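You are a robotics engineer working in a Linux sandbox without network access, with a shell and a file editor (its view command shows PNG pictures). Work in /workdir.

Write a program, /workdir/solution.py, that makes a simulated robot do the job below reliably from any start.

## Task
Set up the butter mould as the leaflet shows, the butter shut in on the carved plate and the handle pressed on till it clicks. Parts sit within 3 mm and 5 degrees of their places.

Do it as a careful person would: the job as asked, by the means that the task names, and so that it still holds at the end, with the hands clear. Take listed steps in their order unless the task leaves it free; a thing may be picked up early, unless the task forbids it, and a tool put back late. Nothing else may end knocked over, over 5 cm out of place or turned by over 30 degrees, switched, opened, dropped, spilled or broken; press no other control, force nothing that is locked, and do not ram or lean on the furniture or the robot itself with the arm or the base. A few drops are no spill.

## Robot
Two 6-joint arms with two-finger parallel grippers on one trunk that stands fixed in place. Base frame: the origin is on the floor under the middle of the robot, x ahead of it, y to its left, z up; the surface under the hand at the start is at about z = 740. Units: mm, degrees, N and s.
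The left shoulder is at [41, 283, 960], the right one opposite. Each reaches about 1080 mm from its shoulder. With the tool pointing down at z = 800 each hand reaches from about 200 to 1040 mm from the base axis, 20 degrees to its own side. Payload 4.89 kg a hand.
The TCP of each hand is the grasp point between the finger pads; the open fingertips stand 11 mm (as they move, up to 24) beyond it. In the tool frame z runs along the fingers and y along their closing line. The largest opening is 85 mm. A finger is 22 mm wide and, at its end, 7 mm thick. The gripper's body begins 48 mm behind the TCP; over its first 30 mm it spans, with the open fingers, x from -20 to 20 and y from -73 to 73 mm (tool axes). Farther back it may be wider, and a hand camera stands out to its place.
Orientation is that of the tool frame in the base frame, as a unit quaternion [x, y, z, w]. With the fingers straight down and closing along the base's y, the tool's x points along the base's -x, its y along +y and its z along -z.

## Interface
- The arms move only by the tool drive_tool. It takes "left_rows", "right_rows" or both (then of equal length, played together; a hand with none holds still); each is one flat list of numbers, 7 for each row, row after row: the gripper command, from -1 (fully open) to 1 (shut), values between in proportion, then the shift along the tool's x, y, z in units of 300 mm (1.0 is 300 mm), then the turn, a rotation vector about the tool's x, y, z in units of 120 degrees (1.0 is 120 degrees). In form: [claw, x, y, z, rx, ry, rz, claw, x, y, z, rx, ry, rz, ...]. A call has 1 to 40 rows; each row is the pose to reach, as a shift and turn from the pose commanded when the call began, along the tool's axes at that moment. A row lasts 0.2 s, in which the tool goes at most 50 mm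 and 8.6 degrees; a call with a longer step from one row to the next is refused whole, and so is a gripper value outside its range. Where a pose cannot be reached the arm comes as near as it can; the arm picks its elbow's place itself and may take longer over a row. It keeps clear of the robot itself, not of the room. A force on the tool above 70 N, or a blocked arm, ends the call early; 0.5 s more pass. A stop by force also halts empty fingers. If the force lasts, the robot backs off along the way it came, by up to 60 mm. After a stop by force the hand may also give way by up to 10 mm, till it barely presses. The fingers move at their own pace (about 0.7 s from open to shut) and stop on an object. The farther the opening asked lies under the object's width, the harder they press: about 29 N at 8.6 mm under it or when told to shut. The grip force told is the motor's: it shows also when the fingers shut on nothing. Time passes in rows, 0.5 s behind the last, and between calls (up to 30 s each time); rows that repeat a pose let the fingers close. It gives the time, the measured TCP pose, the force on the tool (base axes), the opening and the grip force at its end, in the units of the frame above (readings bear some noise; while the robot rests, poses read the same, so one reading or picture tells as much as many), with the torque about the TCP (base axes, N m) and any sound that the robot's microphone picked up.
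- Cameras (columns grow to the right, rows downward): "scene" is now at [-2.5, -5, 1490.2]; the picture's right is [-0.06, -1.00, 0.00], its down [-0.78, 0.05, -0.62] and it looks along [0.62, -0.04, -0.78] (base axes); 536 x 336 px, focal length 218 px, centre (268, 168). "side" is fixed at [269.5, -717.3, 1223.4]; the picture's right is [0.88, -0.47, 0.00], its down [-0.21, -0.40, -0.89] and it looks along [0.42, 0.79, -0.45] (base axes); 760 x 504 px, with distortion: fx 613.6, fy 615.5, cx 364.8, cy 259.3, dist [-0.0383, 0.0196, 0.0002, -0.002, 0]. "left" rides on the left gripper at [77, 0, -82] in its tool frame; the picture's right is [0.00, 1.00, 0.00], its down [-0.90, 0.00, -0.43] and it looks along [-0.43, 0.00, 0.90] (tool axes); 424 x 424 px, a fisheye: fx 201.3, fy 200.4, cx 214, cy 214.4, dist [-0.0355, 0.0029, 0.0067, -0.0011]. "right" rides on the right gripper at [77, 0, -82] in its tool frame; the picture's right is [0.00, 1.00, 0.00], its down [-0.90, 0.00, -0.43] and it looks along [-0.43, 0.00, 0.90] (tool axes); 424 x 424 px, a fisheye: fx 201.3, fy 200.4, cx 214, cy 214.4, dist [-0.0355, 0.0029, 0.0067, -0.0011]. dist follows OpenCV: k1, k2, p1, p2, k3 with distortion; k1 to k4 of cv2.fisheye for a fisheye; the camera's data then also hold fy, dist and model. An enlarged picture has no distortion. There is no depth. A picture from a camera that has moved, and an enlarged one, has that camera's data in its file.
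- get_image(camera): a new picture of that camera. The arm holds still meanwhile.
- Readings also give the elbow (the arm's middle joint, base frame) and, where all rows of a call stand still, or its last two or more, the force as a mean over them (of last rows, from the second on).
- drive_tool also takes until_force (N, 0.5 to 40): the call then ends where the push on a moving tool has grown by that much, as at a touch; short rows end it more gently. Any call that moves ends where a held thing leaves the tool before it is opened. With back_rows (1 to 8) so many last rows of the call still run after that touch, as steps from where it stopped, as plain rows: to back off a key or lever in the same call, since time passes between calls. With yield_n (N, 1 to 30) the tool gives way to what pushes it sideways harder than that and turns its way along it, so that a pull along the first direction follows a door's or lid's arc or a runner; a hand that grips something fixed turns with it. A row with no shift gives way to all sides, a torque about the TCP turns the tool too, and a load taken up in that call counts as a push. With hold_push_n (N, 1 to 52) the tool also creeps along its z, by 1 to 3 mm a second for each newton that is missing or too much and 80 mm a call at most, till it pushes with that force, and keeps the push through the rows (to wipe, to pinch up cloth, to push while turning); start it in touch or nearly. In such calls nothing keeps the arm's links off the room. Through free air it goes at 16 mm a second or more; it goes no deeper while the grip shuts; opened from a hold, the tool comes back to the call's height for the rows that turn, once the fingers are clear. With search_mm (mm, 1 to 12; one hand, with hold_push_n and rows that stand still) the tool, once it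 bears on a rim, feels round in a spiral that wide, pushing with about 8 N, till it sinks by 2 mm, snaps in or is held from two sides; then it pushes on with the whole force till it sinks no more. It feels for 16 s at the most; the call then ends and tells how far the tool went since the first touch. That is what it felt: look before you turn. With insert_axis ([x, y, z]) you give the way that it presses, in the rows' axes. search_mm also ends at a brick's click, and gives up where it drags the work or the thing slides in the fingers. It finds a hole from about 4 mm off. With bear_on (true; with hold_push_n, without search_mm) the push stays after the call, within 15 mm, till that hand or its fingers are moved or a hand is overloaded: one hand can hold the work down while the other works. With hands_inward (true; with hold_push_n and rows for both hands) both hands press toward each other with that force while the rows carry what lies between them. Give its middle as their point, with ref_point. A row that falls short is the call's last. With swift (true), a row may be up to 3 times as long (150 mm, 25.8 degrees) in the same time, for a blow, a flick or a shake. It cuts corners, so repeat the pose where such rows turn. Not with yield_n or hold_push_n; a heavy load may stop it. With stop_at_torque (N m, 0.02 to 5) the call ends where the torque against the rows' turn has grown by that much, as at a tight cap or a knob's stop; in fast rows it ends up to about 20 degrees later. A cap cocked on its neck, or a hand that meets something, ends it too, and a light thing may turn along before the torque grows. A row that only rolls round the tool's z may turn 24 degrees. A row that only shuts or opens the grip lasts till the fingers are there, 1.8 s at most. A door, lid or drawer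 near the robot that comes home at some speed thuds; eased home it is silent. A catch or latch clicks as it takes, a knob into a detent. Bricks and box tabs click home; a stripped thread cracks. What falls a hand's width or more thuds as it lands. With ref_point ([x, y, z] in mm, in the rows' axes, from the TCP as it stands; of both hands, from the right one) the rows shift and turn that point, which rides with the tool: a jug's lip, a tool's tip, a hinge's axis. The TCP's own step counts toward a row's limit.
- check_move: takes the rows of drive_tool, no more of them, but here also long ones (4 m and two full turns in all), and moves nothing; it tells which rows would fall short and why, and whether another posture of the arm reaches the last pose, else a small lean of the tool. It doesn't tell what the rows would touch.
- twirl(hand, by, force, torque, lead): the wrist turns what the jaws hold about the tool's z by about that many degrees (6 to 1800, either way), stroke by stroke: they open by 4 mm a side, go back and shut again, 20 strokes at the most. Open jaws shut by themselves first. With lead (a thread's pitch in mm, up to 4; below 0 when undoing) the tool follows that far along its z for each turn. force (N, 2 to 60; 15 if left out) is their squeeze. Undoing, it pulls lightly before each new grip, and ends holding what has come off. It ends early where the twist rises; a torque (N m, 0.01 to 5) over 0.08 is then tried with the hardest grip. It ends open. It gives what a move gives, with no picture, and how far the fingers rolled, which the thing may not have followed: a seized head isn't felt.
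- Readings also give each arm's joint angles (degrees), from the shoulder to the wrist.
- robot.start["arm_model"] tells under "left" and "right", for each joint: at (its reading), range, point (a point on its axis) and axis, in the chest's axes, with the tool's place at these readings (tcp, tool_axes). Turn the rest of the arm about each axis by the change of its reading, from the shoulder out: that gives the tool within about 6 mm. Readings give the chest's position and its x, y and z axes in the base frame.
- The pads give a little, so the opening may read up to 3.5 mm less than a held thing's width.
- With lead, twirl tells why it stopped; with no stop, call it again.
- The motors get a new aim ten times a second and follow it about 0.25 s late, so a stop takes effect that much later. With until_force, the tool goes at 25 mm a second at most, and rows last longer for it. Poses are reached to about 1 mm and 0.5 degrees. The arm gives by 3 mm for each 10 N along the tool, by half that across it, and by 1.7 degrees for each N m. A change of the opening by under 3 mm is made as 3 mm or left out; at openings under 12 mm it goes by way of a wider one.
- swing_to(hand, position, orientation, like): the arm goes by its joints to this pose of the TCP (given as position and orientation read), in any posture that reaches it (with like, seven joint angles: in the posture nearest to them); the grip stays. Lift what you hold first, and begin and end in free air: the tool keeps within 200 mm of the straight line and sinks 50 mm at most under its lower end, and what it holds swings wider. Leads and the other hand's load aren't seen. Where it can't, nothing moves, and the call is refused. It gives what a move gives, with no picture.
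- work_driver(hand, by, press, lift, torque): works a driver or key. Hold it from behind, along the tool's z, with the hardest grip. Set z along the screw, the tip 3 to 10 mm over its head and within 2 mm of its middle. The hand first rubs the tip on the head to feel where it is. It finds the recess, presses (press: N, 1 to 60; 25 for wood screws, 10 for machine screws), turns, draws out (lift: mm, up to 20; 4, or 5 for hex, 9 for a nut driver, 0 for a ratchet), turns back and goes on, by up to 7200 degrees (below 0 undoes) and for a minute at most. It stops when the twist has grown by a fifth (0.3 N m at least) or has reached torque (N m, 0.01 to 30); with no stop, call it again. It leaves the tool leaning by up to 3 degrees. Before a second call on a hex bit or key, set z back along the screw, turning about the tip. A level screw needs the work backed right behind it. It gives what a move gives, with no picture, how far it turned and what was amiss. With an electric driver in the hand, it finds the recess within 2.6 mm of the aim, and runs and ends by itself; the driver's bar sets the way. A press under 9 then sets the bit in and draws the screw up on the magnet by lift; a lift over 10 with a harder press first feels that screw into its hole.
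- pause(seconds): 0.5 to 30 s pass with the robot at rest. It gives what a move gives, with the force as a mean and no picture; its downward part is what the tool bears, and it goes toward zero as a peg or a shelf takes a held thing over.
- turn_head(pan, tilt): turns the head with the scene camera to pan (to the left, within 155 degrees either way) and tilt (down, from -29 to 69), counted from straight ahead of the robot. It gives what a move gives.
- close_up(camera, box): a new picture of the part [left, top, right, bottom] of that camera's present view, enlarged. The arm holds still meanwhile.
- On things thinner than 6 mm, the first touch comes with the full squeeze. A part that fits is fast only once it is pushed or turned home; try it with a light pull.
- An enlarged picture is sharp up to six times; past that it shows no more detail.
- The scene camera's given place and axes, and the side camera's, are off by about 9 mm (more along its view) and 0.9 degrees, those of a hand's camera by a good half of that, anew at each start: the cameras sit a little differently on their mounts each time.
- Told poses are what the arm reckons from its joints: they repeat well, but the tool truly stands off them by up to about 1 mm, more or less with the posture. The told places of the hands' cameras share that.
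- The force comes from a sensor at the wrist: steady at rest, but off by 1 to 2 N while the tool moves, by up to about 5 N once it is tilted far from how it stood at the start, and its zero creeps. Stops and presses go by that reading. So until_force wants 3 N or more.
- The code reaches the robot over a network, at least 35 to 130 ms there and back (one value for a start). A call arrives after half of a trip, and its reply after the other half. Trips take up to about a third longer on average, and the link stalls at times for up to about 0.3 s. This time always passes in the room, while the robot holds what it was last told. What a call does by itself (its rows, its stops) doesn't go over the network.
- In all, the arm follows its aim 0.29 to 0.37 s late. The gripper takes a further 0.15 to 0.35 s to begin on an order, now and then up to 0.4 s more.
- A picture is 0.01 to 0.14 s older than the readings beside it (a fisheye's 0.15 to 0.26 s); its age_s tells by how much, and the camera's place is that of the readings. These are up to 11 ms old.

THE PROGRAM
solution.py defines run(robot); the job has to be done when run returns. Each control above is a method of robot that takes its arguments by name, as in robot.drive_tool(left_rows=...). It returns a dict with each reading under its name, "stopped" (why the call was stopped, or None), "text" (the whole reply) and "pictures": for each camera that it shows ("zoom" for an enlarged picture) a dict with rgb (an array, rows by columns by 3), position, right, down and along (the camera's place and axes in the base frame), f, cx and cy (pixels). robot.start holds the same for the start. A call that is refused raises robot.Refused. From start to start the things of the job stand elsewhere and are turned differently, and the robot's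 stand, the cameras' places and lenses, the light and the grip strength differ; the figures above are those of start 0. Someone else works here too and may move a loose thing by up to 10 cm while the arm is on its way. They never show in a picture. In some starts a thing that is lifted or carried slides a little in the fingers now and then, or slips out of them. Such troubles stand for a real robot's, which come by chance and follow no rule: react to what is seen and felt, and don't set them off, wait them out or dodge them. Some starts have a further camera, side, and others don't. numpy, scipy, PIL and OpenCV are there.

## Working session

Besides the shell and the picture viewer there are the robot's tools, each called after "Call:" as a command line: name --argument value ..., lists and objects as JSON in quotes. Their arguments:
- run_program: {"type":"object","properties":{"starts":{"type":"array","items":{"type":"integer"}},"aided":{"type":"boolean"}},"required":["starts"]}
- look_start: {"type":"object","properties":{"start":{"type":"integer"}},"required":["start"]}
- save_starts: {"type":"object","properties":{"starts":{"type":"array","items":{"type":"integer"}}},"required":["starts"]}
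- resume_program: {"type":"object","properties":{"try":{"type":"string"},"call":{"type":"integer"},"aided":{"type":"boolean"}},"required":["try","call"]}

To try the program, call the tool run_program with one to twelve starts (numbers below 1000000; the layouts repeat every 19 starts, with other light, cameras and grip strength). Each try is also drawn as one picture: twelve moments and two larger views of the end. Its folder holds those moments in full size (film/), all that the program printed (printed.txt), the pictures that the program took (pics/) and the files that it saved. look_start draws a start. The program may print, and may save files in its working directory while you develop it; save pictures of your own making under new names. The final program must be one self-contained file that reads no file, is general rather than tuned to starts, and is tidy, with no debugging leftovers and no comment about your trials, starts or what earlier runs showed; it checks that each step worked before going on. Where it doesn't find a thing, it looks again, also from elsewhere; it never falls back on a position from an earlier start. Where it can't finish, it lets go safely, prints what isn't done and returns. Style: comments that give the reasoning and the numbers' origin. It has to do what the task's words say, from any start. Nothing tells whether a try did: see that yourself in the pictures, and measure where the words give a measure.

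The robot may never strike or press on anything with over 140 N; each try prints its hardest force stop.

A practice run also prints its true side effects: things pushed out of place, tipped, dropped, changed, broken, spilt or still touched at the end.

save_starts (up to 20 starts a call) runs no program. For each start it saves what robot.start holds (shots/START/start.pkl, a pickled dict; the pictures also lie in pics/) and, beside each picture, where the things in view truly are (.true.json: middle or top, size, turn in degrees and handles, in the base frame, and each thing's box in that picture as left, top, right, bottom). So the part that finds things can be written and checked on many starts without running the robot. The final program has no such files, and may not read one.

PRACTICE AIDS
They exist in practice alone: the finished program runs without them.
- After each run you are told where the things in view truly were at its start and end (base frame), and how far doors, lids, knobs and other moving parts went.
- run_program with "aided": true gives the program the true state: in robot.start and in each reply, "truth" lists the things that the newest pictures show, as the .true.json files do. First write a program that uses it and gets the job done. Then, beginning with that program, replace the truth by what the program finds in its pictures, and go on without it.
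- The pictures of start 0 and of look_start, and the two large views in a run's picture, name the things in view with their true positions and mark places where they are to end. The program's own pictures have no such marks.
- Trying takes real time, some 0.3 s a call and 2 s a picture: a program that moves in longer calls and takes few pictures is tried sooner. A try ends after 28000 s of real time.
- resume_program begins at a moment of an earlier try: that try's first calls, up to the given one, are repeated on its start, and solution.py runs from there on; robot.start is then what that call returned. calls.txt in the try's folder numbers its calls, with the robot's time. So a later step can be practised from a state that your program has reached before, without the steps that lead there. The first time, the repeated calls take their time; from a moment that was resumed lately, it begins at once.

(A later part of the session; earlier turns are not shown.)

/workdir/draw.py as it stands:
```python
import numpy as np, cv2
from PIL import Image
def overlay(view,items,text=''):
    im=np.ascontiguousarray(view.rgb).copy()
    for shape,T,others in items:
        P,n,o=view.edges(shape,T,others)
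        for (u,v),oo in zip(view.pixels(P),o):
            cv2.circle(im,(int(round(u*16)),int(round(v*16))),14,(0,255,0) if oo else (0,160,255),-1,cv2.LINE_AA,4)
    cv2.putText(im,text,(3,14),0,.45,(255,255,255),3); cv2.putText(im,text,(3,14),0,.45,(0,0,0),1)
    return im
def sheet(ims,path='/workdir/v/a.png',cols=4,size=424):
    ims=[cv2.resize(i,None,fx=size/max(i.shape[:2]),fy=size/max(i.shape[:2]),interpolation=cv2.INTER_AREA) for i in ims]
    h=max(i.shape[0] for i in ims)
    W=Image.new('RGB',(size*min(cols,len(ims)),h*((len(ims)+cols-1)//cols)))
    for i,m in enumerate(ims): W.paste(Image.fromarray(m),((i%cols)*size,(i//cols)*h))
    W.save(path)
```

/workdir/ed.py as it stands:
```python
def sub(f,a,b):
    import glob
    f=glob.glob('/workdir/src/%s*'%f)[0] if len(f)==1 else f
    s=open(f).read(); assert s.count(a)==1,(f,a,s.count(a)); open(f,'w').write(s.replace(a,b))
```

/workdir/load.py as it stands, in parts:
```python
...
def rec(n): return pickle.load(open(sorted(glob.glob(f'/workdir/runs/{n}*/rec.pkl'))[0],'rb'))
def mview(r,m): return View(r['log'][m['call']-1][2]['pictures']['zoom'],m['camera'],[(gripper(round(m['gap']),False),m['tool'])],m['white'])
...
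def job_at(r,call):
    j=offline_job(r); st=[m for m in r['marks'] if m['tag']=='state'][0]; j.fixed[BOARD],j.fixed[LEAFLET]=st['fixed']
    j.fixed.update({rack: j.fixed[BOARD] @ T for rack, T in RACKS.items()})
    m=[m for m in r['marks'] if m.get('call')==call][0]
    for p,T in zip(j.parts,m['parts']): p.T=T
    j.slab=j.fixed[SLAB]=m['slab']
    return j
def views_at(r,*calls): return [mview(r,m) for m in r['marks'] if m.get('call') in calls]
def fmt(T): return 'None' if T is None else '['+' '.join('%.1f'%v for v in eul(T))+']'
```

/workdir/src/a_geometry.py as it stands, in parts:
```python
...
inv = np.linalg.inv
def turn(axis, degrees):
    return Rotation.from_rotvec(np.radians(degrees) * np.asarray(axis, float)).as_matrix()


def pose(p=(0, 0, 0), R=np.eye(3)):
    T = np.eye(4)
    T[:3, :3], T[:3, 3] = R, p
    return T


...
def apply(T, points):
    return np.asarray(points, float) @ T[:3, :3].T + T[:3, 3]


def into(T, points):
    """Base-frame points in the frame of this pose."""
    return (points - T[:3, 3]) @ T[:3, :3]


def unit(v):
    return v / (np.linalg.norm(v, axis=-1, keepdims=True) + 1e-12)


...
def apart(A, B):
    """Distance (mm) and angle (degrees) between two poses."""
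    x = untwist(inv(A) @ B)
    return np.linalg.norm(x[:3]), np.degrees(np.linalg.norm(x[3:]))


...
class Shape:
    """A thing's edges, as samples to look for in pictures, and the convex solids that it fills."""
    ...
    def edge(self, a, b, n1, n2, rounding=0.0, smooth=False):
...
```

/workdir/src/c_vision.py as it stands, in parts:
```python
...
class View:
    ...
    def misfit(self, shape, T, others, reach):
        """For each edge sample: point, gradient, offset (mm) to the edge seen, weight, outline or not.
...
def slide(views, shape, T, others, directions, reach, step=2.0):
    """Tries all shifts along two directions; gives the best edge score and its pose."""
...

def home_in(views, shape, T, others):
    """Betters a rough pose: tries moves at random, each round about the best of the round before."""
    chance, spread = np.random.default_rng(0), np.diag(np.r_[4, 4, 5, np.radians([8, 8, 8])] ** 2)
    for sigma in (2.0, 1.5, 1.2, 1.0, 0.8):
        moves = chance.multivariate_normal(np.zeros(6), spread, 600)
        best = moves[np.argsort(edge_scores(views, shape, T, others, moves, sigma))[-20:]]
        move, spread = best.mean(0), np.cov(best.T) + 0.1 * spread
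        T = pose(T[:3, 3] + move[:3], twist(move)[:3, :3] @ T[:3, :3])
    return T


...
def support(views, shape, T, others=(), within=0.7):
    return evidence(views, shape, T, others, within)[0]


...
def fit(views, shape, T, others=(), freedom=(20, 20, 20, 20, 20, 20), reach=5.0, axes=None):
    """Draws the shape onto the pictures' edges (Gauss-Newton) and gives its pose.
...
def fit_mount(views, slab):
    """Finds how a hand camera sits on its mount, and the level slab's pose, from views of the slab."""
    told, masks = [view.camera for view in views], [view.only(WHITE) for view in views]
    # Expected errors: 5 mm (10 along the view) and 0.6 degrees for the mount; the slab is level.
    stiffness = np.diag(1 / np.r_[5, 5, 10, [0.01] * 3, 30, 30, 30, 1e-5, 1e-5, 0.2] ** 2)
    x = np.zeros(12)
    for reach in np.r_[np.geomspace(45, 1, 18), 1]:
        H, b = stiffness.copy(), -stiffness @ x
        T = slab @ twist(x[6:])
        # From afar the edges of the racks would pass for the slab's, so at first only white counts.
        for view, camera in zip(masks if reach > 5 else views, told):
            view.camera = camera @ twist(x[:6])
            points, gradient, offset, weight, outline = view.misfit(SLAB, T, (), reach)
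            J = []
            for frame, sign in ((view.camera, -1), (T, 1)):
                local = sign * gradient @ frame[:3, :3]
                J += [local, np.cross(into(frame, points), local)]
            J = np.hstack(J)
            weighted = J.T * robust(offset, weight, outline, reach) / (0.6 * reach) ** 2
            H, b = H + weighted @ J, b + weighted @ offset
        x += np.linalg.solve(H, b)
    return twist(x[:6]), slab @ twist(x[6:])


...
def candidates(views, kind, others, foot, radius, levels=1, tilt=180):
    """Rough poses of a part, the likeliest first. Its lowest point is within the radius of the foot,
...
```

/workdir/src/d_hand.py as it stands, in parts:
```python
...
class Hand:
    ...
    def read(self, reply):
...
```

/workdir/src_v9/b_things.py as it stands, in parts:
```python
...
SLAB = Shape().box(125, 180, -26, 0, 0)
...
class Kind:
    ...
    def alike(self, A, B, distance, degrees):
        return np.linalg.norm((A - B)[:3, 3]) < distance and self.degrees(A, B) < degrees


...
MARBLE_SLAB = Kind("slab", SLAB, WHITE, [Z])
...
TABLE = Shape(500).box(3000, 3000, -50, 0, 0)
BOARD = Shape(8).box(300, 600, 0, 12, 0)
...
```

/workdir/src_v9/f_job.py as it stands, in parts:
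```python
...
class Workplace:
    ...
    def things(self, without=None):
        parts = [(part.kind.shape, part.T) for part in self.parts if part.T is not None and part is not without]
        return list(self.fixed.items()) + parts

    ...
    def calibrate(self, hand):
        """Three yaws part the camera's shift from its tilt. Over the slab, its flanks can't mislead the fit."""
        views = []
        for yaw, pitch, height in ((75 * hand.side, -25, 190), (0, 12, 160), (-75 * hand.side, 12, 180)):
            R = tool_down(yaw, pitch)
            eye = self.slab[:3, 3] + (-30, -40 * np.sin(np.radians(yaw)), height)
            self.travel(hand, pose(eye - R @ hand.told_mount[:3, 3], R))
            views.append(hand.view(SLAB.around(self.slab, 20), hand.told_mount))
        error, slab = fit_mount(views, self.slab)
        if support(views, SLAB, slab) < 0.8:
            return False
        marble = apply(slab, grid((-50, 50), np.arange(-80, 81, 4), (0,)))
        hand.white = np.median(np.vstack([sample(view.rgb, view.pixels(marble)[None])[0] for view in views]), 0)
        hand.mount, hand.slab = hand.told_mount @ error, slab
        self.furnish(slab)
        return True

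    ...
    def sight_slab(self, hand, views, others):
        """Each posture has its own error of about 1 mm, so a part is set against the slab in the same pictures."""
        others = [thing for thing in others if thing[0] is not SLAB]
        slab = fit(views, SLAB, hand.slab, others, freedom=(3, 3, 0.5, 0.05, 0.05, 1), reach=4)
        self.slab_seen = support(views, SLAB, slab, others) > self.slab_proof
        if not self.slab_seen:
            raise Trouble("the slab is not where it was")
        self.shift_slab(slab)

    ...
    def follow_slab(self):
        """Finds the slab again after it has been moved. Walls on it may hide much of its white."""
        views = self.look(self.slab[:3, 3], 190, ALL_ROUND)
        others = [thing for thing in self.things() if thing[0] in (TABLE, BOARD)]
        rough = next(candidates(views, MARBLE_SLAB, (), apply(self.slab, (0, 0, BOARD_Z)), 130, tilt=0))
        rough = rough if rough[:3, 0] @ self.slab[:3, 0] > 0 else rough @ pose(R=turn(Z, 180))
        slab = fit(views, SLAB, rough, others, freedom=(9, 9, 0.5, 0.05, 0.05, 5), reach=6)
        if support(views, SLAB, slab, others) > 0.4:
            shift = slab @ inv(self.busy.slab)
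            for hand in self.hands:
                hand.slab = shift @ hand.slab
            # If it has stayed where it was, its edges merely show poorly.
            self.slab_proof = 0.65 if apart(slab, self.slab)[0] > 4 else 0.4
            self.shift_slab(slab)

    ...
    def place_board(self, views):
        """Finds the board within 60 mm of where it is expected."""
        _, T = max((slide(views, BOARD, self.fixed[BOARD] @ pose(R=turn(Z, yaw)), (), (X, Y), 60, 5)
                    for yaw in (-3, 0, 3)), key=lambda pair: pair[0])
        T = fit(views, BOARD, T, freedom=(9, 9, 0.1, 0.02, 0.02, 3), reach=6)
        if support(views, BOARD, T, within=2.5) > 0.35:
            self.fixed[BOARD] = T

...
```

View /workdir/v/a.png

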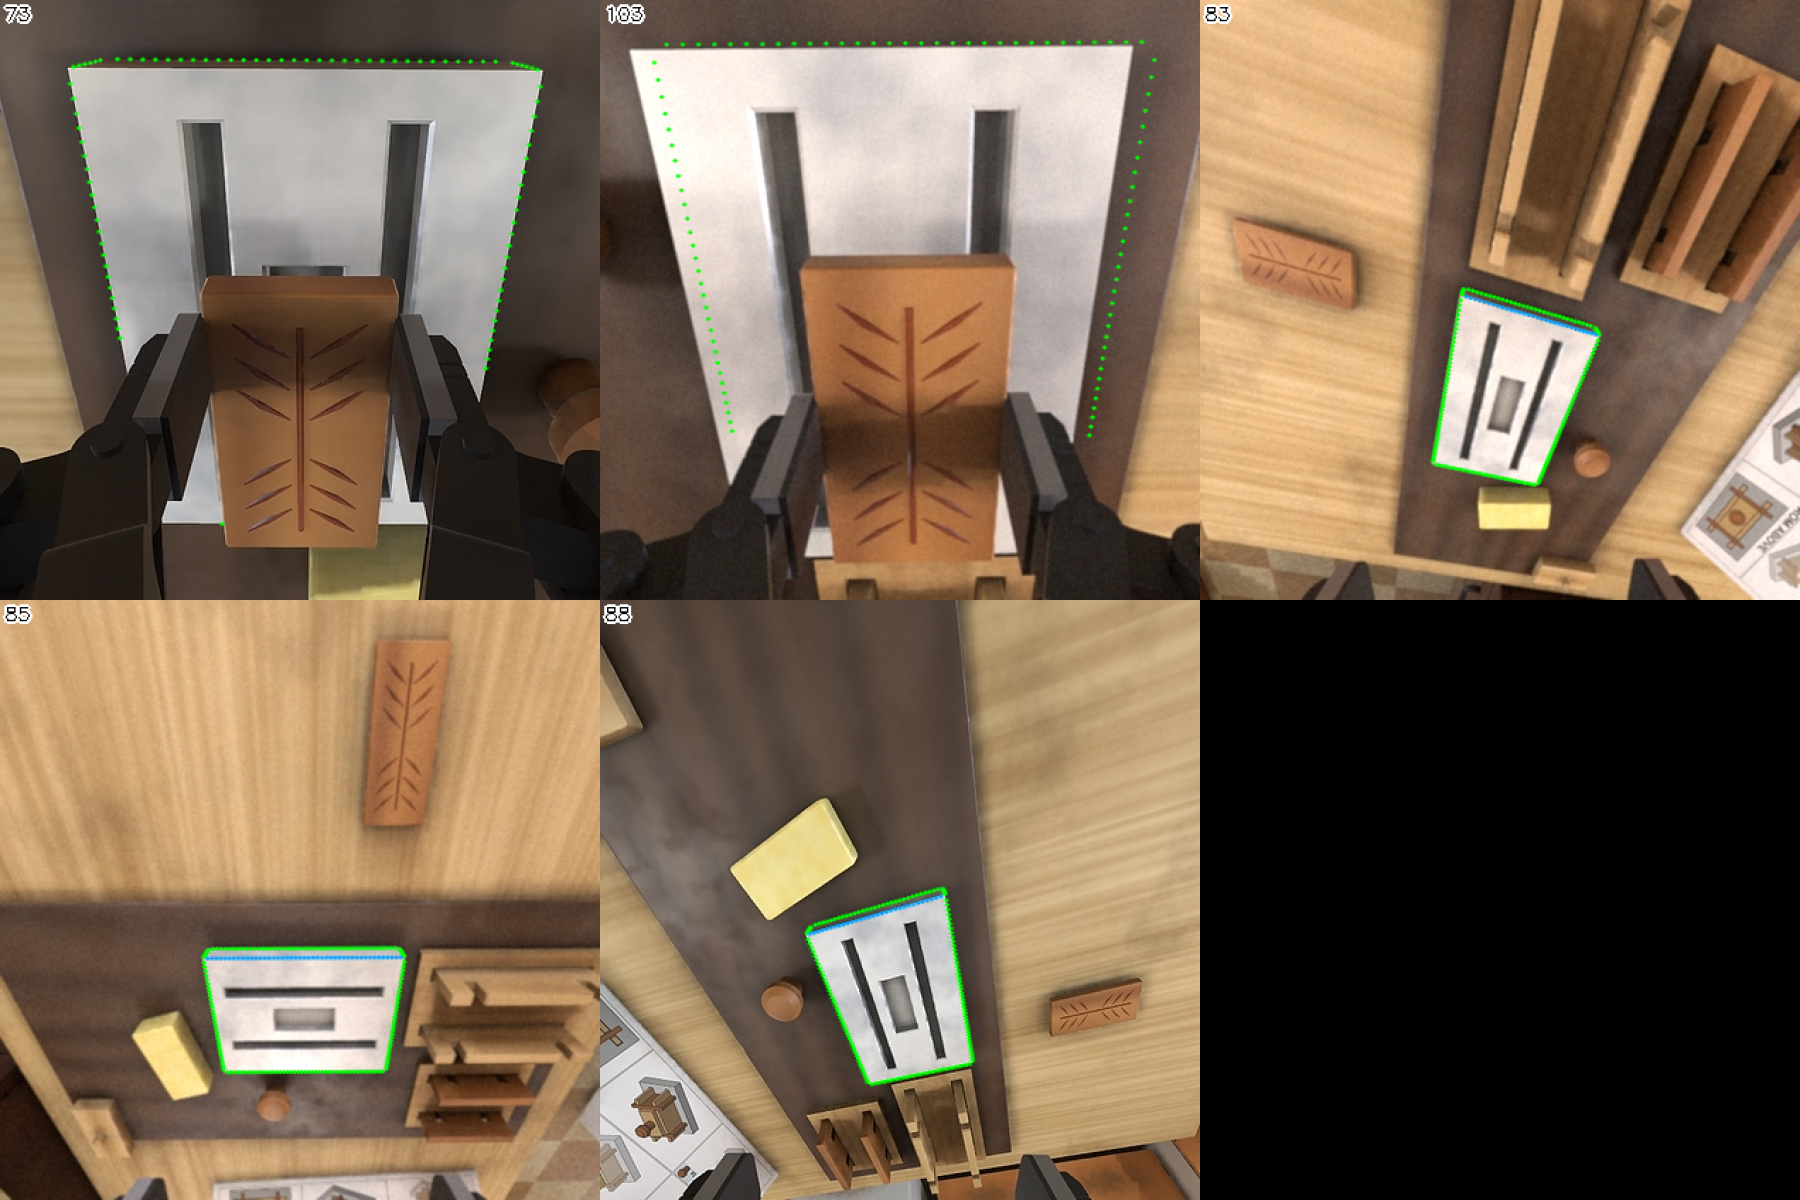

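```bash
cd /workdir && cp -r src src_v10 && PYTHONPATH=. python3 - <<'E'
from ed import sub
sub('b','''def cuts(*corners):''','''def marble():
    """The slab's white, which is its top and the flank toward the robot. The other flanks lie in shade and
    look like the board, so they are drawn as if they were undercut."""
    shape, x, y, z = Shape(), 62.5 * X, 90 * Y, -26 * Z
    shape.solids = SLAB.solids
    for end in (-y, y):
        shape.edge(end - x, end + x, Z, unit(end + 9 * z))
        shape.edge(end - x, end - x + z, -X, unit(end + 9 * x))
    for middle, n1, n2 in ((x, Z, unit(x + 9 * z)), (-x, Z, -X), (z - x, -X, -Z)):
        shape.edge(middle - y, middle + y, n1, n2)
    return shape


def cuts(*corners):''')
sub('b','''BOARD_Z, TABLE_Z = -26, -38
''','''MARBLE = marble()
BOARD_Z, TABLE_Z = -26, -38
''')
E
cat > t58.py <<'E'
exec(open('load.py').read())
r=rec('058_start2187')
S=job_at(r,73).slab
for c in (73,103):
    j=job_at(r,c); v=views_at(r,c); o=[t for t in j.things() if t[0] is not SLAB]
    for sh in (SLAB,MARBLE):
        A=fit(v,sh,S,o,freedom=(3,3,.5,.05,.05,1),reach=4); print(c,fmt(inv(S)@A),support(v,sh,A,o))
j=job_at(r,88); views=views_at(r,83,85,88)
others=[t for t in j.things() if t[0] in (TABLE,BOARD)]
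rough = next(candidates(views, MARBLE_SLAB, (), apply(j.slab, (0, 0, BOARD_Z)), 130, tilt=0))
rough = rough if rough[:3, 0] @ j.slab[:3, 0] > 0 else rough @ pose(R=turn(Z, 180))
print(fmt(rough))
for sh in (SLAB,MARBLE):
    A=fit(views, sh, rough, others, freedom=(9, 9, 0.5, 0.05, 0.05, 5), reach=6); print(fmt(A),support(views,sh,A,others))
    A=fit(views, sh, rough, others, freedom=(9, 9, 0.5, 0.05, 0.05, 5), reach=15); print(fmt(A),support(views,sh,A,others))
    A=fit(views, sh, slide(views,sh,rough,others,(X,Y),12)[1], others, freedom=(9, 9, 0.5, 0.05, 0.05, 5), reach=6); print(fmt(A),support(views,sh,A,others))
E
python3 t58.py; cat exp11.py; ls -d runs/042*
```

```text
73 [0.1 -1.9 -0.1 -0.0 -0.0 0.0] 0.6392778184678819
73 [0.1 0.1 -0.1 -0.0 0.0 0.0] 0.9882352941176471
103 [-0.5 0.3 -0.3 0.0 0.0 0.1] 1.0
103 [-0.5 0.3 -0.3 0.0 0.0 0.1] 0.9791666666666666
[778.7 49.3 778.4 0.0 0.0 0.0]
[779.0 48.8 778.5 0.0 0.0 -0.2] 0.46418154336572665
[784.7 48.9 778.6 0.0 -0.0 0.1] 0.983739837398374
[784.7 48.9 778.5 0.0 -0.0 0.1] 0.9857723577235772
[779.1 48.7 778.3 -0.0 0.0 -0.2] 0.46079435348510744
[784.8 48.8 778.3 -0.0 -0.0 0.1] 1.0
[784.9 48.7 778.3 -0.0 -0.0 0.0] 1.0
# pushes the slab without telling the job
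LIMIT=14
def push_slab(j,rng):
    others=[t for t in j.things() if t[0] not in (SLAB,BOARD,TABLE) and np.linalg.norm((t[1]-j.slab)[:2,3])>60]
    room=Room(j.things())
    for _ in range(200):
        k=rng.integers(4); way=j.slab[:3,:3]@[X,-X,Y,-Y][k]; half=[62.5,62.5,90,90][k]; d=rng.uniform(35,70); off=rng.uniform(-9,9)
        if any(Room(others).touches(SLAB,moved(j.slab,s*d*way),4) for s in (.3,.6,1,1.15)): continue
        tip=j.slab[:3,3]-(half+22)*way+off*np.cross(Z,way)-16*Z
        start=pose(tip+24*Z,tool_down(0 if k<2 else 90))
        if any(room.touches(gripper(0),backed(start,b),2) for b in (0,25,50)): continue
        h=j.hands_for(tip)[0]; h.asked=0; j.travel(h,backed(start,60)); h.go(start,step=15)
        h.drive(line(start,moved(start,(d+11)*way),5)); h.drive(line(h.aim,moved(h.aim,-12*way),10)); h.drive(line(h.aim,backed(h.aim,120)))
        _log(j,'PUSHED',way*d,off); return
    _log(j,'NO PUSH')
def job(robot):
    j=Job(robot); rng=np.random.default_rng(int(abs(robot.start['left_position'][0]*10+robot.start['right_position'][1]*10)))
    when=[0,int(rng.choice([1,3,5,6]))]
    put=j.put_in
    def put_in(part):
        i=j.parts.index(part)
        if i in when: when.remove(i); push_slab(j,rng)
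        put(part)
    j.put_in=put_in
    try: j.work()
    except Trouble as t: print('Stopping',t)
    j.finish()
runs/042_start101
runs/042_start102
runs/042_start105
runs/042_start107
runs/042_start95
```

```bash
cd /workdir && PYTHONPATH=. python3 - <<'E'
from ed import sub
sub('c','''def home_in(views''','''def fit_flat(views, shape, T, others, reach, step):
    """The pose of a thing that lies level, within this reach and about 5 degrees of T."""
    _, T = max((slide(views, shape, T @ pose(R=turn(Z, yaw)), others, (X, Y), reach, step) for yaw in (-3, 0, 3)),
               key=lambda pair: pair[0])
    return fit(views, shape, T, others, freedom=(9, 9, 0.1, 0.02, 0.02, 3), reach=6)


def home_in(views''')
sub('c','view.misfit(SLAB, T, (), reach)','view.misfit(MARBLE, T, (), reach)')
sub('f','''        _, T = max((slide(views, BOARD, self.fixed[BOARD] @ pose(R=turn(Z, yaw)), (), (X, Y), 60, 5)
                    for yaw in (-3, 0, 3)), key=lambda pair: pair[0])
        T = fit(views, BOARD, T, freedom=(9, 9, 0.1, 0.02, 0.02, 3), reach=6)
''','''        T = fit_flat(views, BOARD, self.fixed[BOARD], (), 60, 5)
''')
sub('f','if support(views, SLAB, slab) < 0.8:','if support(views, MARBLE, slab) < 0.8:')
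sub('f','''        slab = fit(views, SLAB, hand.slab, others, freedom=(3, 3, 0.5, 0.05, 0.05, 1), reach=4)
        self.slab_seen = support(views, SLAB, slab, others) > self.slab_proof''','''        slab = fit(views, MARBLE, hand.slab, others, freedom=(3, 3, 0.5, 0.05, 0.05, 1), reach=4)
        self.slab_seen = support(views, MARBLE, slab, others) > self.slab_proof''')
sub('f','''        others = [thing for thing in self.things() if thing[0] in (TABLE, BOARD)]
        rough = next(candidates(views, MARBLE_SLAB, (), apply(self.slab, (0, 0, BOARD_Z)), 130, tilt=0))
        rough = rough if rough[:3, 0] @ self.slab[:3, 0] > 0 else rough @ pose(R=turn(Z, 180))
        slab = fit(views, SLAB, rough, others, freedom=(9, 9, 0.5, 0.05, 0.05, 5), reach=6)
        if support(views, SLAB, slab, others) > 0.4:
''','''        rough = next(candidates(views, MARBLE_SLAB, (), apply(self.slab, (0, 0, BOARD_Z)), 130, tilt=0))
        rough = rough if rough[:3, 0] @ self.slab[:3, 0] > 0 else rough @ pose(R=turn(Z, 180))
        others = [(part.kind.shape, rough @ inv(self.slab) @ part.T) for part in self.parts if part.done]
        slab = fit_flat(views, MARBLE, rough, others, 12, 2)
        if support(views, MARBLE, slab, others) > 0.6:
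''')
E
grep -n "follow_slab\|PUSHED" runs/042_*/log.txt | cut -c1-160
cat > t59.py <<'E'
exec(open('load.py').read())
for d in sorted(glob.glob('runs/042_*'))+['runs/058_start2187']:
    r=rec(d[5:]); ms=[m for m in r['marks'] if m['tag'].endswith('/follow_slab') and 'camera' in m]
    for k in range(0,len(ms),3):
        cs=[m['call'] for m in ms[k:k+3]]; j=job_at(r,cs[-1]); views=views_at(r,*cs)
        for p in j.parts: p.done=p.T is not None and p.kind.alike(p.T,j.slab@p.seat,6,8)
        rough = next(candidates(views, MARBLE_SLAB, (), apply(j.slab, (0, 0, BOARD_Z)), 130, tilt=0))
        rough = rough if rough[:3, 0] @ j.slab[:3, 0] > 0 else rough @ pose(R=turn(Z, 180))
        others = [(part.kind.shape, rough @ inv(j.slab) @ part.T) for part in j.parts if part.done]
        t=time.time(); slab = fit_flat(views, MARBLE, rough, others, 12, 2)
        print(d[5:],cs,len(others),fmt(rough),fmt(slab),'%.2f'%support(views,MARBLE,slab,others),'%.1f'%(time.time()-t))
        # basin
        bad=0
        for dx,dy,a in itertools.product((-9,0,9),(-9,0,9),(-5,0,5)):
            s=fit_flat(views,MARBLE,slab@pose((dx,dy,0),turn(Z,a)),others,12,2); bad+=apart(s,slab)[0]>1
        print('  bad',bad)
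E
python3 t59.py
```

```text
runs/042_start101/log.txt:4: 40   109 PUSHED [-46.09   0.2   -0.  ] -7.538113542298368
runs/042_start101/log.txt:15: 68   166 follow_slab [641.8 48.4 777.9 0.0 0.0 1.9] cpu 1
runs/042_start101/log.txt:29:101   224 PUSHED [-65.68  -2.16   0.01] -8.44365426753591
runs/042_start101/log.txt:40:128   274 follow_slab [578.6 48.2 778.0 -0.0 0.0 0.2] cpu 1
runs/042_start101/log.txt:131:296   597 follow_slab [576.3 47.8 778.1 -0.0 -0.0 0.7] cpu 1
runs/042_start102/log.txt:88:222   436 PUSHED [65.28  0.03 -0.  ] 4.737809634438268
runs/042_start102/log.txt:99:247   482 follow_slab [694.8 -54.6 779.3 0.0 0.0 -4.5] cpu 1
runs/042_start105/log.txt:4: 40   113 PUSHED [53.87 -0.04  0.  ] 5.603473352938085
runs/042_start105/log.txt:15: 66   166 follow_slab [585.7 48.8 779.2 0.0 -0.0 -0.0] cpu 1
runs/042_start105/log.txt:21: 93   234 follow_slab [636.3 48.9 779.2 0.0 -0.0 -1.0] cpu 1
runs/042_start105/log.txt:31:129   334 follow_slab TROUBLE the right hand could not get to its place {'col': 0.65, 'sup': 1.0, 'rgb': '0.25 0.37 -0.35 -0.18 -0.
runs/042_start105/log.txt:33:132   338 follow_slab TROUBLE the right hand could not get to its place {'col': 0.65, 'sup': 1.0, 'rgb': '0.25 0.37 -0.35 -0.18 -0.
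runs/042_start105/log.txt:35:135   341 follow_slab TROUBLE the right hand could not get to its place {'col': 0.65, 'sup': 1.0, 'rgb': '0.25 0.37 -0.35 -0.18 -0.
runs/042_start105/log.txt:37:138   344 follow_slab TROUBLE the right hand could not get to its place {'col': 0.65, 'sup': 1.0, 'rgb': '0.25 0.37 -0.35 -0.18 -0.
runs/042_start105/log.txt:39:141   347 follow_slab TROUBLE the right hand could not get to its place {'col': 0.65, 'sup': 1.0, 'rgb': '0.25 0.37 -0.35 -0.18 -0.
runs/042_start105/log.txt:41:144   350 follow_slab TROUBLE the right hand could not get to its place {'col': 0.65, 'sup': 1.0, 'rgb': '0.25 0.37 -0.35 -0.18 -0.
runs/042_start105/log.txt:43:147   353 follow_slab TROUBLE the right hand could not get to its place {'col': 0.65, 'sup': 1.0, 'rgb': '0.25 0.37 -0.35 -0.18 -0.
runs/042_start105/log.txt:45:150   357 follow_slab TROUBLE the right hand could not get to its place {'col': 0.65, 'sup': 1.0, 'rgb': '0.25 0.37 -0.35 -0.18 -0.
runs/042_start105/log.txt:47:153   360 follow_slab TROUBLE the right hand could not get to its place {'col': 0.65, 'sup': 1.0, 'rgb': '0.25 0.37 -0.35 -0.18 -0.
runs/042_start105/log.txt:49:156   363 follow_slab TROUBLE the right hand could not get to its place {'col': 0.65, 'sup': 1.0, 'rgb': '0.25 0.37 -0.35 -0.18 -0.
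runs/042_start107/log.txt:4: 40   110 PUSHED [68.3  -0.18  0.  ] -1.121855836857459
runs/042_start107/log.txt:15: 69   169 follow_slab [749.4 50.5 779.7 0.0 -0.0 1.2] cpu 1
runs/042_start107/log.txt:87:220   426 PUSHED [40.15  0.85  0.01] -2.271167233729818
runs/042_start107/log.txt:234:516   835 follow_slab [784.0 51.8 778.2 -0.0 0.0 0.2] cpu 1
runs/042_start95/log.txt:4: 40   106 PUSHED [-37.58   0.02  -0.  ] 2.3261047006646933
runs/042_start95/log.txt:232:480   711 follow_slab [548.8 -48.4 779.2 0.0 0.0 -0.8] cpu 1
runs/042_start95/log.txt:272:567   866 PUSHED [-58.26   0.71  -0.  ] 7.473652777268953
runs/042_start95/log.txt:283:594   916 follow_slab [493.1 -48.4 778.2 -0.0 -0.0 -0.7] cpu 1
042_start101 [64, 66, 68] 0 [640.1 49.8 778.4 0.0 0.0 0.0] [641.8 48.6 778.4 0.0 0.0 1.8] 0.99 0.2
  bad 0
042_start101 [124, 126, 128] 1 [578.5 48.5 778.5 0.0 0.0 0.0] [578.0 48.1 778.5 0.0 -0.0 0.2] 0.57 0.1
  bad 8
042_start101 [292, 294, 296] 1 [577.6 47.7 777.9 0.0 0.0 0.0] [576.4 47.8 777.9 -0.0 -0.0 0.7] 0.71 0.1
  bad 0
042_start102 [243, 245, 247] 6 [691.7 -56.4 779.0 0.0 0.0 -4.8] [694.9 -54.6 779.0 -0.0 0.0 -4.5] 0.91 0.1
  bad 0
042_start105 [62, 64, 66] 0 [630.0 48.8 779.2 0.0 0.0 0.0] [637.2 47.8 779.3 0.0 -0.0 -1.0] 0.91 0.1
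  bad 0
042_start105 [89, 91, 93] 0 [630.0 48.8 779.2 0.0 0.0 0.0] [636.4 49.0 779.2 -0.0 -0.0 -1.0] 0.98 0.1
  bad 0
042_start107 [65, 67, 69] 0 [748.2 50.2 778.1 0.0 0.0 0.0] [750.2 51.1 778.1 0.0 -0.0 1.2] 1.00 0.1
  bad 0
042_start107 [512, 514, 516] 5 [781.9 51.6 778.0 0.0 0.0 0.0] [786.5 52.3 778.1 0.0 0.0 1.5] 0.87 0.1
  bad 0
042_start95 [476, 478, 480] 0 [547.5 -49.3 779.0 0.0 0.0 0.0] [548.9 -48.3 779.0 0.0 0.0 -0.8] 0.98 0.1
  bad 0
042_start95 [590, 592, 594] 3 [491.9 -48.7 779.1 0.0 0.0 0.0] [493.2 -48.9 779.1 -0.0 0.0 -0.7] 0.90 0.2
  bad 0
058_start2187 [83, 85, 88] 0 [778.7 49.3 778.4 0.0 0.0 0.0] [784.8 48.7 778.4 -0.0 -0.0 0.1] 0.99 0.1
  bad 0
```

```bash
cd /workdir && cat > t60.py <<'E'
exec(open('load.py').read())
ims=[]
for d,cs in (('042_start101',(124,126,128)),('042_start101',(292,294,296)),('042_start107',(512,514,516))):
    r=rec(d); j=job_at(r,cs[-1]); views=views_at(r,*cs)
    for p in j.parts: p.done=p.T is not None and p.kind.alike(p.T,j.slab@p.seat,6,8)
    rough = next(candidates(views, MARBLE_SLAB, (), apply(j.slab, (0, 0, BOARD_Z)), 130, tilt=0))
    rough = rough if rough[:3, 0] @ j.slab[:3, 0] > 0 else rough @ pose(R=turn(Z, 180))
    others = [(part.kind.shape, rough @ inv(j.slab) @ part.T) for part in j.parts if part.done]
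    slab = fit_flat(views, MARBLE, rough, others, 12, 2)
    ims+=[overlay(v,[(MARBLE,slab,others)],'%.2f'%support([v],MARBLE,slab,others)) for v in views]
sheet(ims,cols=3,size=560)
E
python3 t60.py
```

```text
(no output)
```

View /workdir/v/a.png

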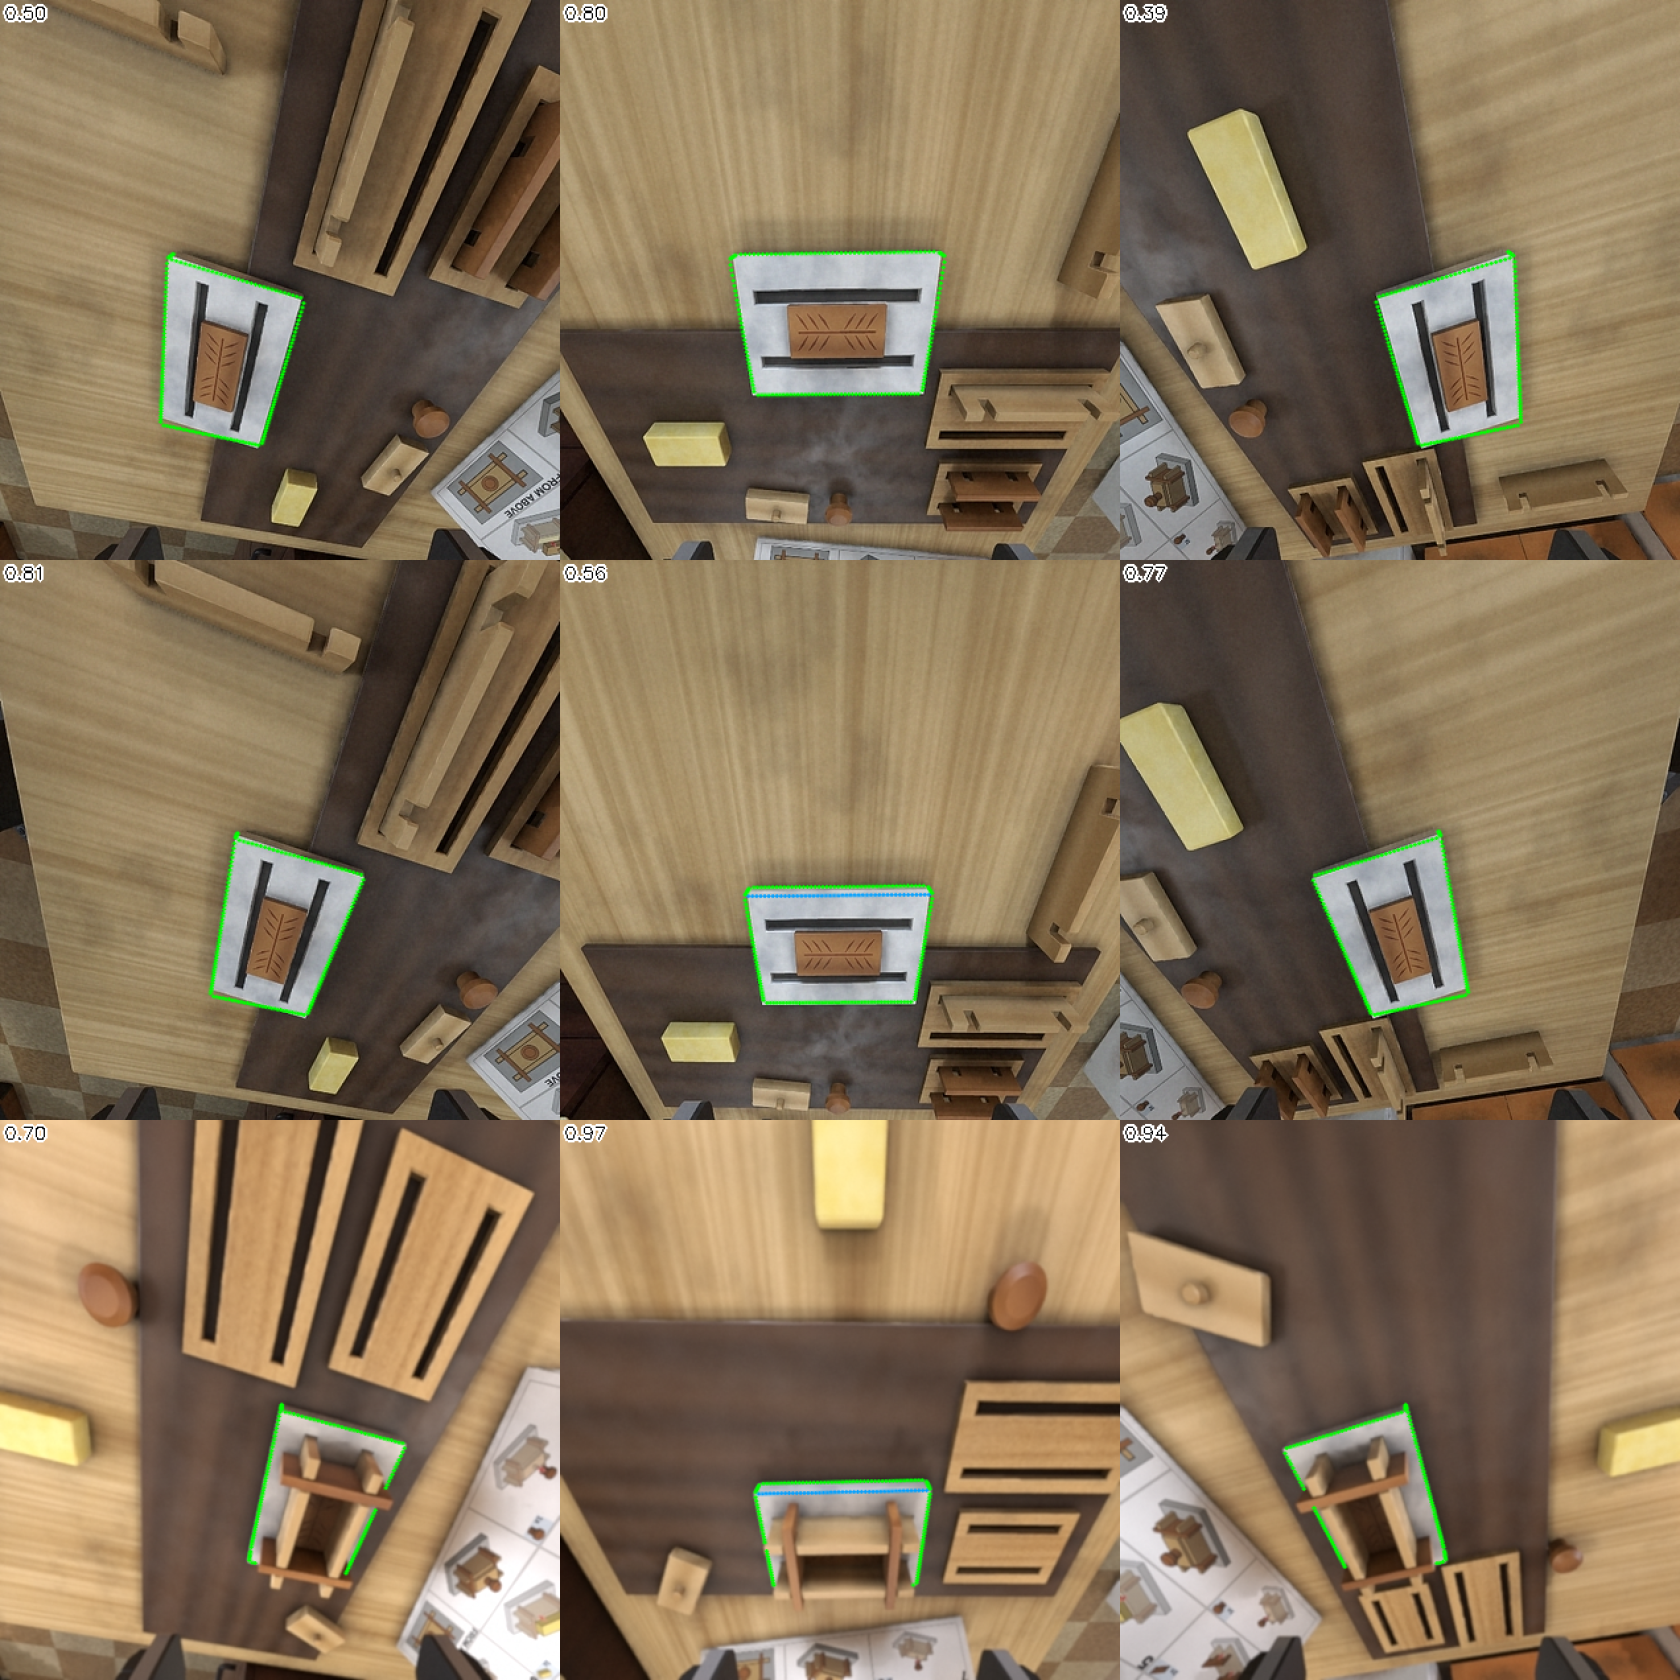

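```bash
cd /workdir && sed -i 's/if support(views, MARBLE, slab, others) > 0.6:/if support(views, MARBLE, slab, others) > 0.4:/' src/f_job.py && cat > t61.py <<'E'
exec(open('load.py').read())
out=[]
for d in sorted(glob.glob('runs/03[7-9]_*')+glob.glob('runs/04[17]_*')+glob.glob('runs/058_*'))[int(sys.argv[1])::2]:
    try: r=rec(d[5:]+'/../'+d[5:])
    except Exception as e: continue
    if not [m for m in r['marks'] if m['tag']=='state']: continue
    cal={}
    for l in open(d+'/log.txt'):
        if ' calibrate ' in l and 'True' in l:
            v=[float(x) for x in l.split('slab [')[1].split(']')[0].split()]; cal[l.split()[3]]=pose(v[:3],turn(Z,v[5]))
    rows=[]
    for m in r['marks']:
        if m['tag'].endswith(('/insert','/square_up')) and 'camera' in m:
            v=mview(r,m); j=job_at(r,m['call']); S=cal[m['name']]
            others=[t for t in j.things() if t[0] is not SLAB]
            row=[]
            for sh in (SLAB,MARBLE):
                A=fit([v],sh,S,others,freedom=(3,3,.5,.05,.05,1),reach=4); row+=[*into(S,A[:3,3])[:2],support([v],sh,A,others)]
            rows.append(row)
            if row[5]<0.8 or abs(row[0]-row[3])+abs(row[1]-row[4])>0.6: print('   ',m['call'],np.array(row),into(S,v.eye))
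    rows=np.array(rows)
    if len(rows): print(d[5:],len(rows),'min sup %.2f %.2f'%(rows[:,2].min(),rows[:,5].min()),'max shift',np.abs(rows[:,[0,1,3,4]]).max(0),flush=True)
E
(python3 t61.py 0 > /tmp/o0 & python3 t61.py 1 > /tmp/o1; wait); cat /tmp/o0 /tmp/o1
```

```text
037_start80 26 min sup 0.99 0.95 max shift [0.41 0.65 0.41 0.47]
037_start83 16 min sup 0.94 0.89 max shift [0.37 0.43 0.37 0.43]
037_start85 26 min sup 1.00 0.96 max shift [0.39 0.53 0.39 0.5 ]
038_start81 26 min sup 1.00 0.95 max shift [0.57 0.36 0.57 0.36]
038_start84 26 min sup 0.97 0.96 max shift [0.52 0.46 0.52 0.46]
038_start90 22 min sup 1.00 0.96 max shift [0.5  0.39 0.5  0.39]
039_start100 26 min sup 1.00 0.96 max shift [0.84 0.31 0.83 0.31]
039_start109 52 min sup 0.95 0.95 max shift [0.9  0.55 0.9  0.55]
039_start97 19 min sup 1.00 0.96 max shift [0.48 0.33 0.48 0.33]
041_start104 28 min sup 0.99 0.96 max shift [0.69 0.65 0.69 0.65]
041_start108 26 min sup 0.99 0.95 max shift [0.41 0.37 0.41 0.37]
041_start97 26 min sup 0.99 0.95 max shift [0.46 0.31 0.46 0.31]
047_start1001 26 min sup 1.00 0.96 max shift [0.79 0.55 0.79 0.55]
047_start1005 26 min sup 0.98 0.95 max shift [0.71 0.59 0.71 0.59]
058_start1003 26 min sup 0.95 0.95 max shift [0.61 0.54 0.61 0.55]
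058_start2079 26 min sup 0.96 0.96 max shift [0.72 0.54 0.72 0.54]
058_start2154 26 min sup 0.99 0.95 max shift [0.37 0.19 0.37 0.19]
037_start82 26 min sup 0.90 0.96 max shift [0.57 0.44 0.56 0.44]
037_start84 19 min sup 1.00 0.96 max shift [0.47 0.18 0.47 0.18]
037_start87 26 min sup 1.00 0.96 max shift [0.36 0.62 0.36 0.62]
038_start83 23 min sup 0.94 0.94 max shift [0.44 0.35 0.43 0.35]
    302 [-0.01  0.85  0.88 -0.    0.14  0.96] [   6.13 -103.17  177.79]
    306 [ 0.07  0.63  0.89  0.07 -0.05  0.94] [   7.78 -101.8   164.91]
038_start89 26 min sup 0.88 0.94 max shift [0.53 0.85 0.53 0.26]
038_start94 28 min sup 1.00 0.96 max shift [0.49 0.31 0.49 0.31]
039_start103 26 min sup 1.00 0.96 max shift [0.92 0.4  0.92 0.4 ]
039_start113 41 min sup 0.90 0.90 max shift [0.55 0.4  0.55 0.4 ]
039_start98 28 min sup 0.99 0.96 max shift [0.69 0.41 0.68 0.41]
041_start106 26 min sup 0.94 0.94 max shift [0.82 0.63 0.82 0.63]
041_start116 26 min sup 0.99 0.96 max shift [0.64 0.46 0.64 0.46]
041_start99 26 min sup 1.00 0.95 max shift [0.44 0.41 0.44 0.41]
047_start1002 26 min sup 0.99 0.96 max shift [0.44 0.35 0.44 0.35]
    160 [ 0.21 -0.04  1.    1.24 -0.05  0.94] [ 72.71 -54.59 229.48]
047_start1004 29 min sup 0.98 0.94 max shift [0.56 0.6  1.24 0.6 ]
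047_start1006 26 min sup 0.99 0.96 max shift [0.34 0.29 0.35 0.29]
058_start2021 26 min sup 0.99 0.95 max shift [0.72 0.34 0.72 0.34]
058_start2104 26 min sup 0.99 0.96 max shift [0.55 0.46 0.55 0.46]
    73 [ 0.07 -1.9   0.8   0.08  0.18  0.99] [  2.44 104.31 137.55]
058_start2187 2 min sup 0.80 0.98 max shift [0.1  1.9  0.1  0.29]
```

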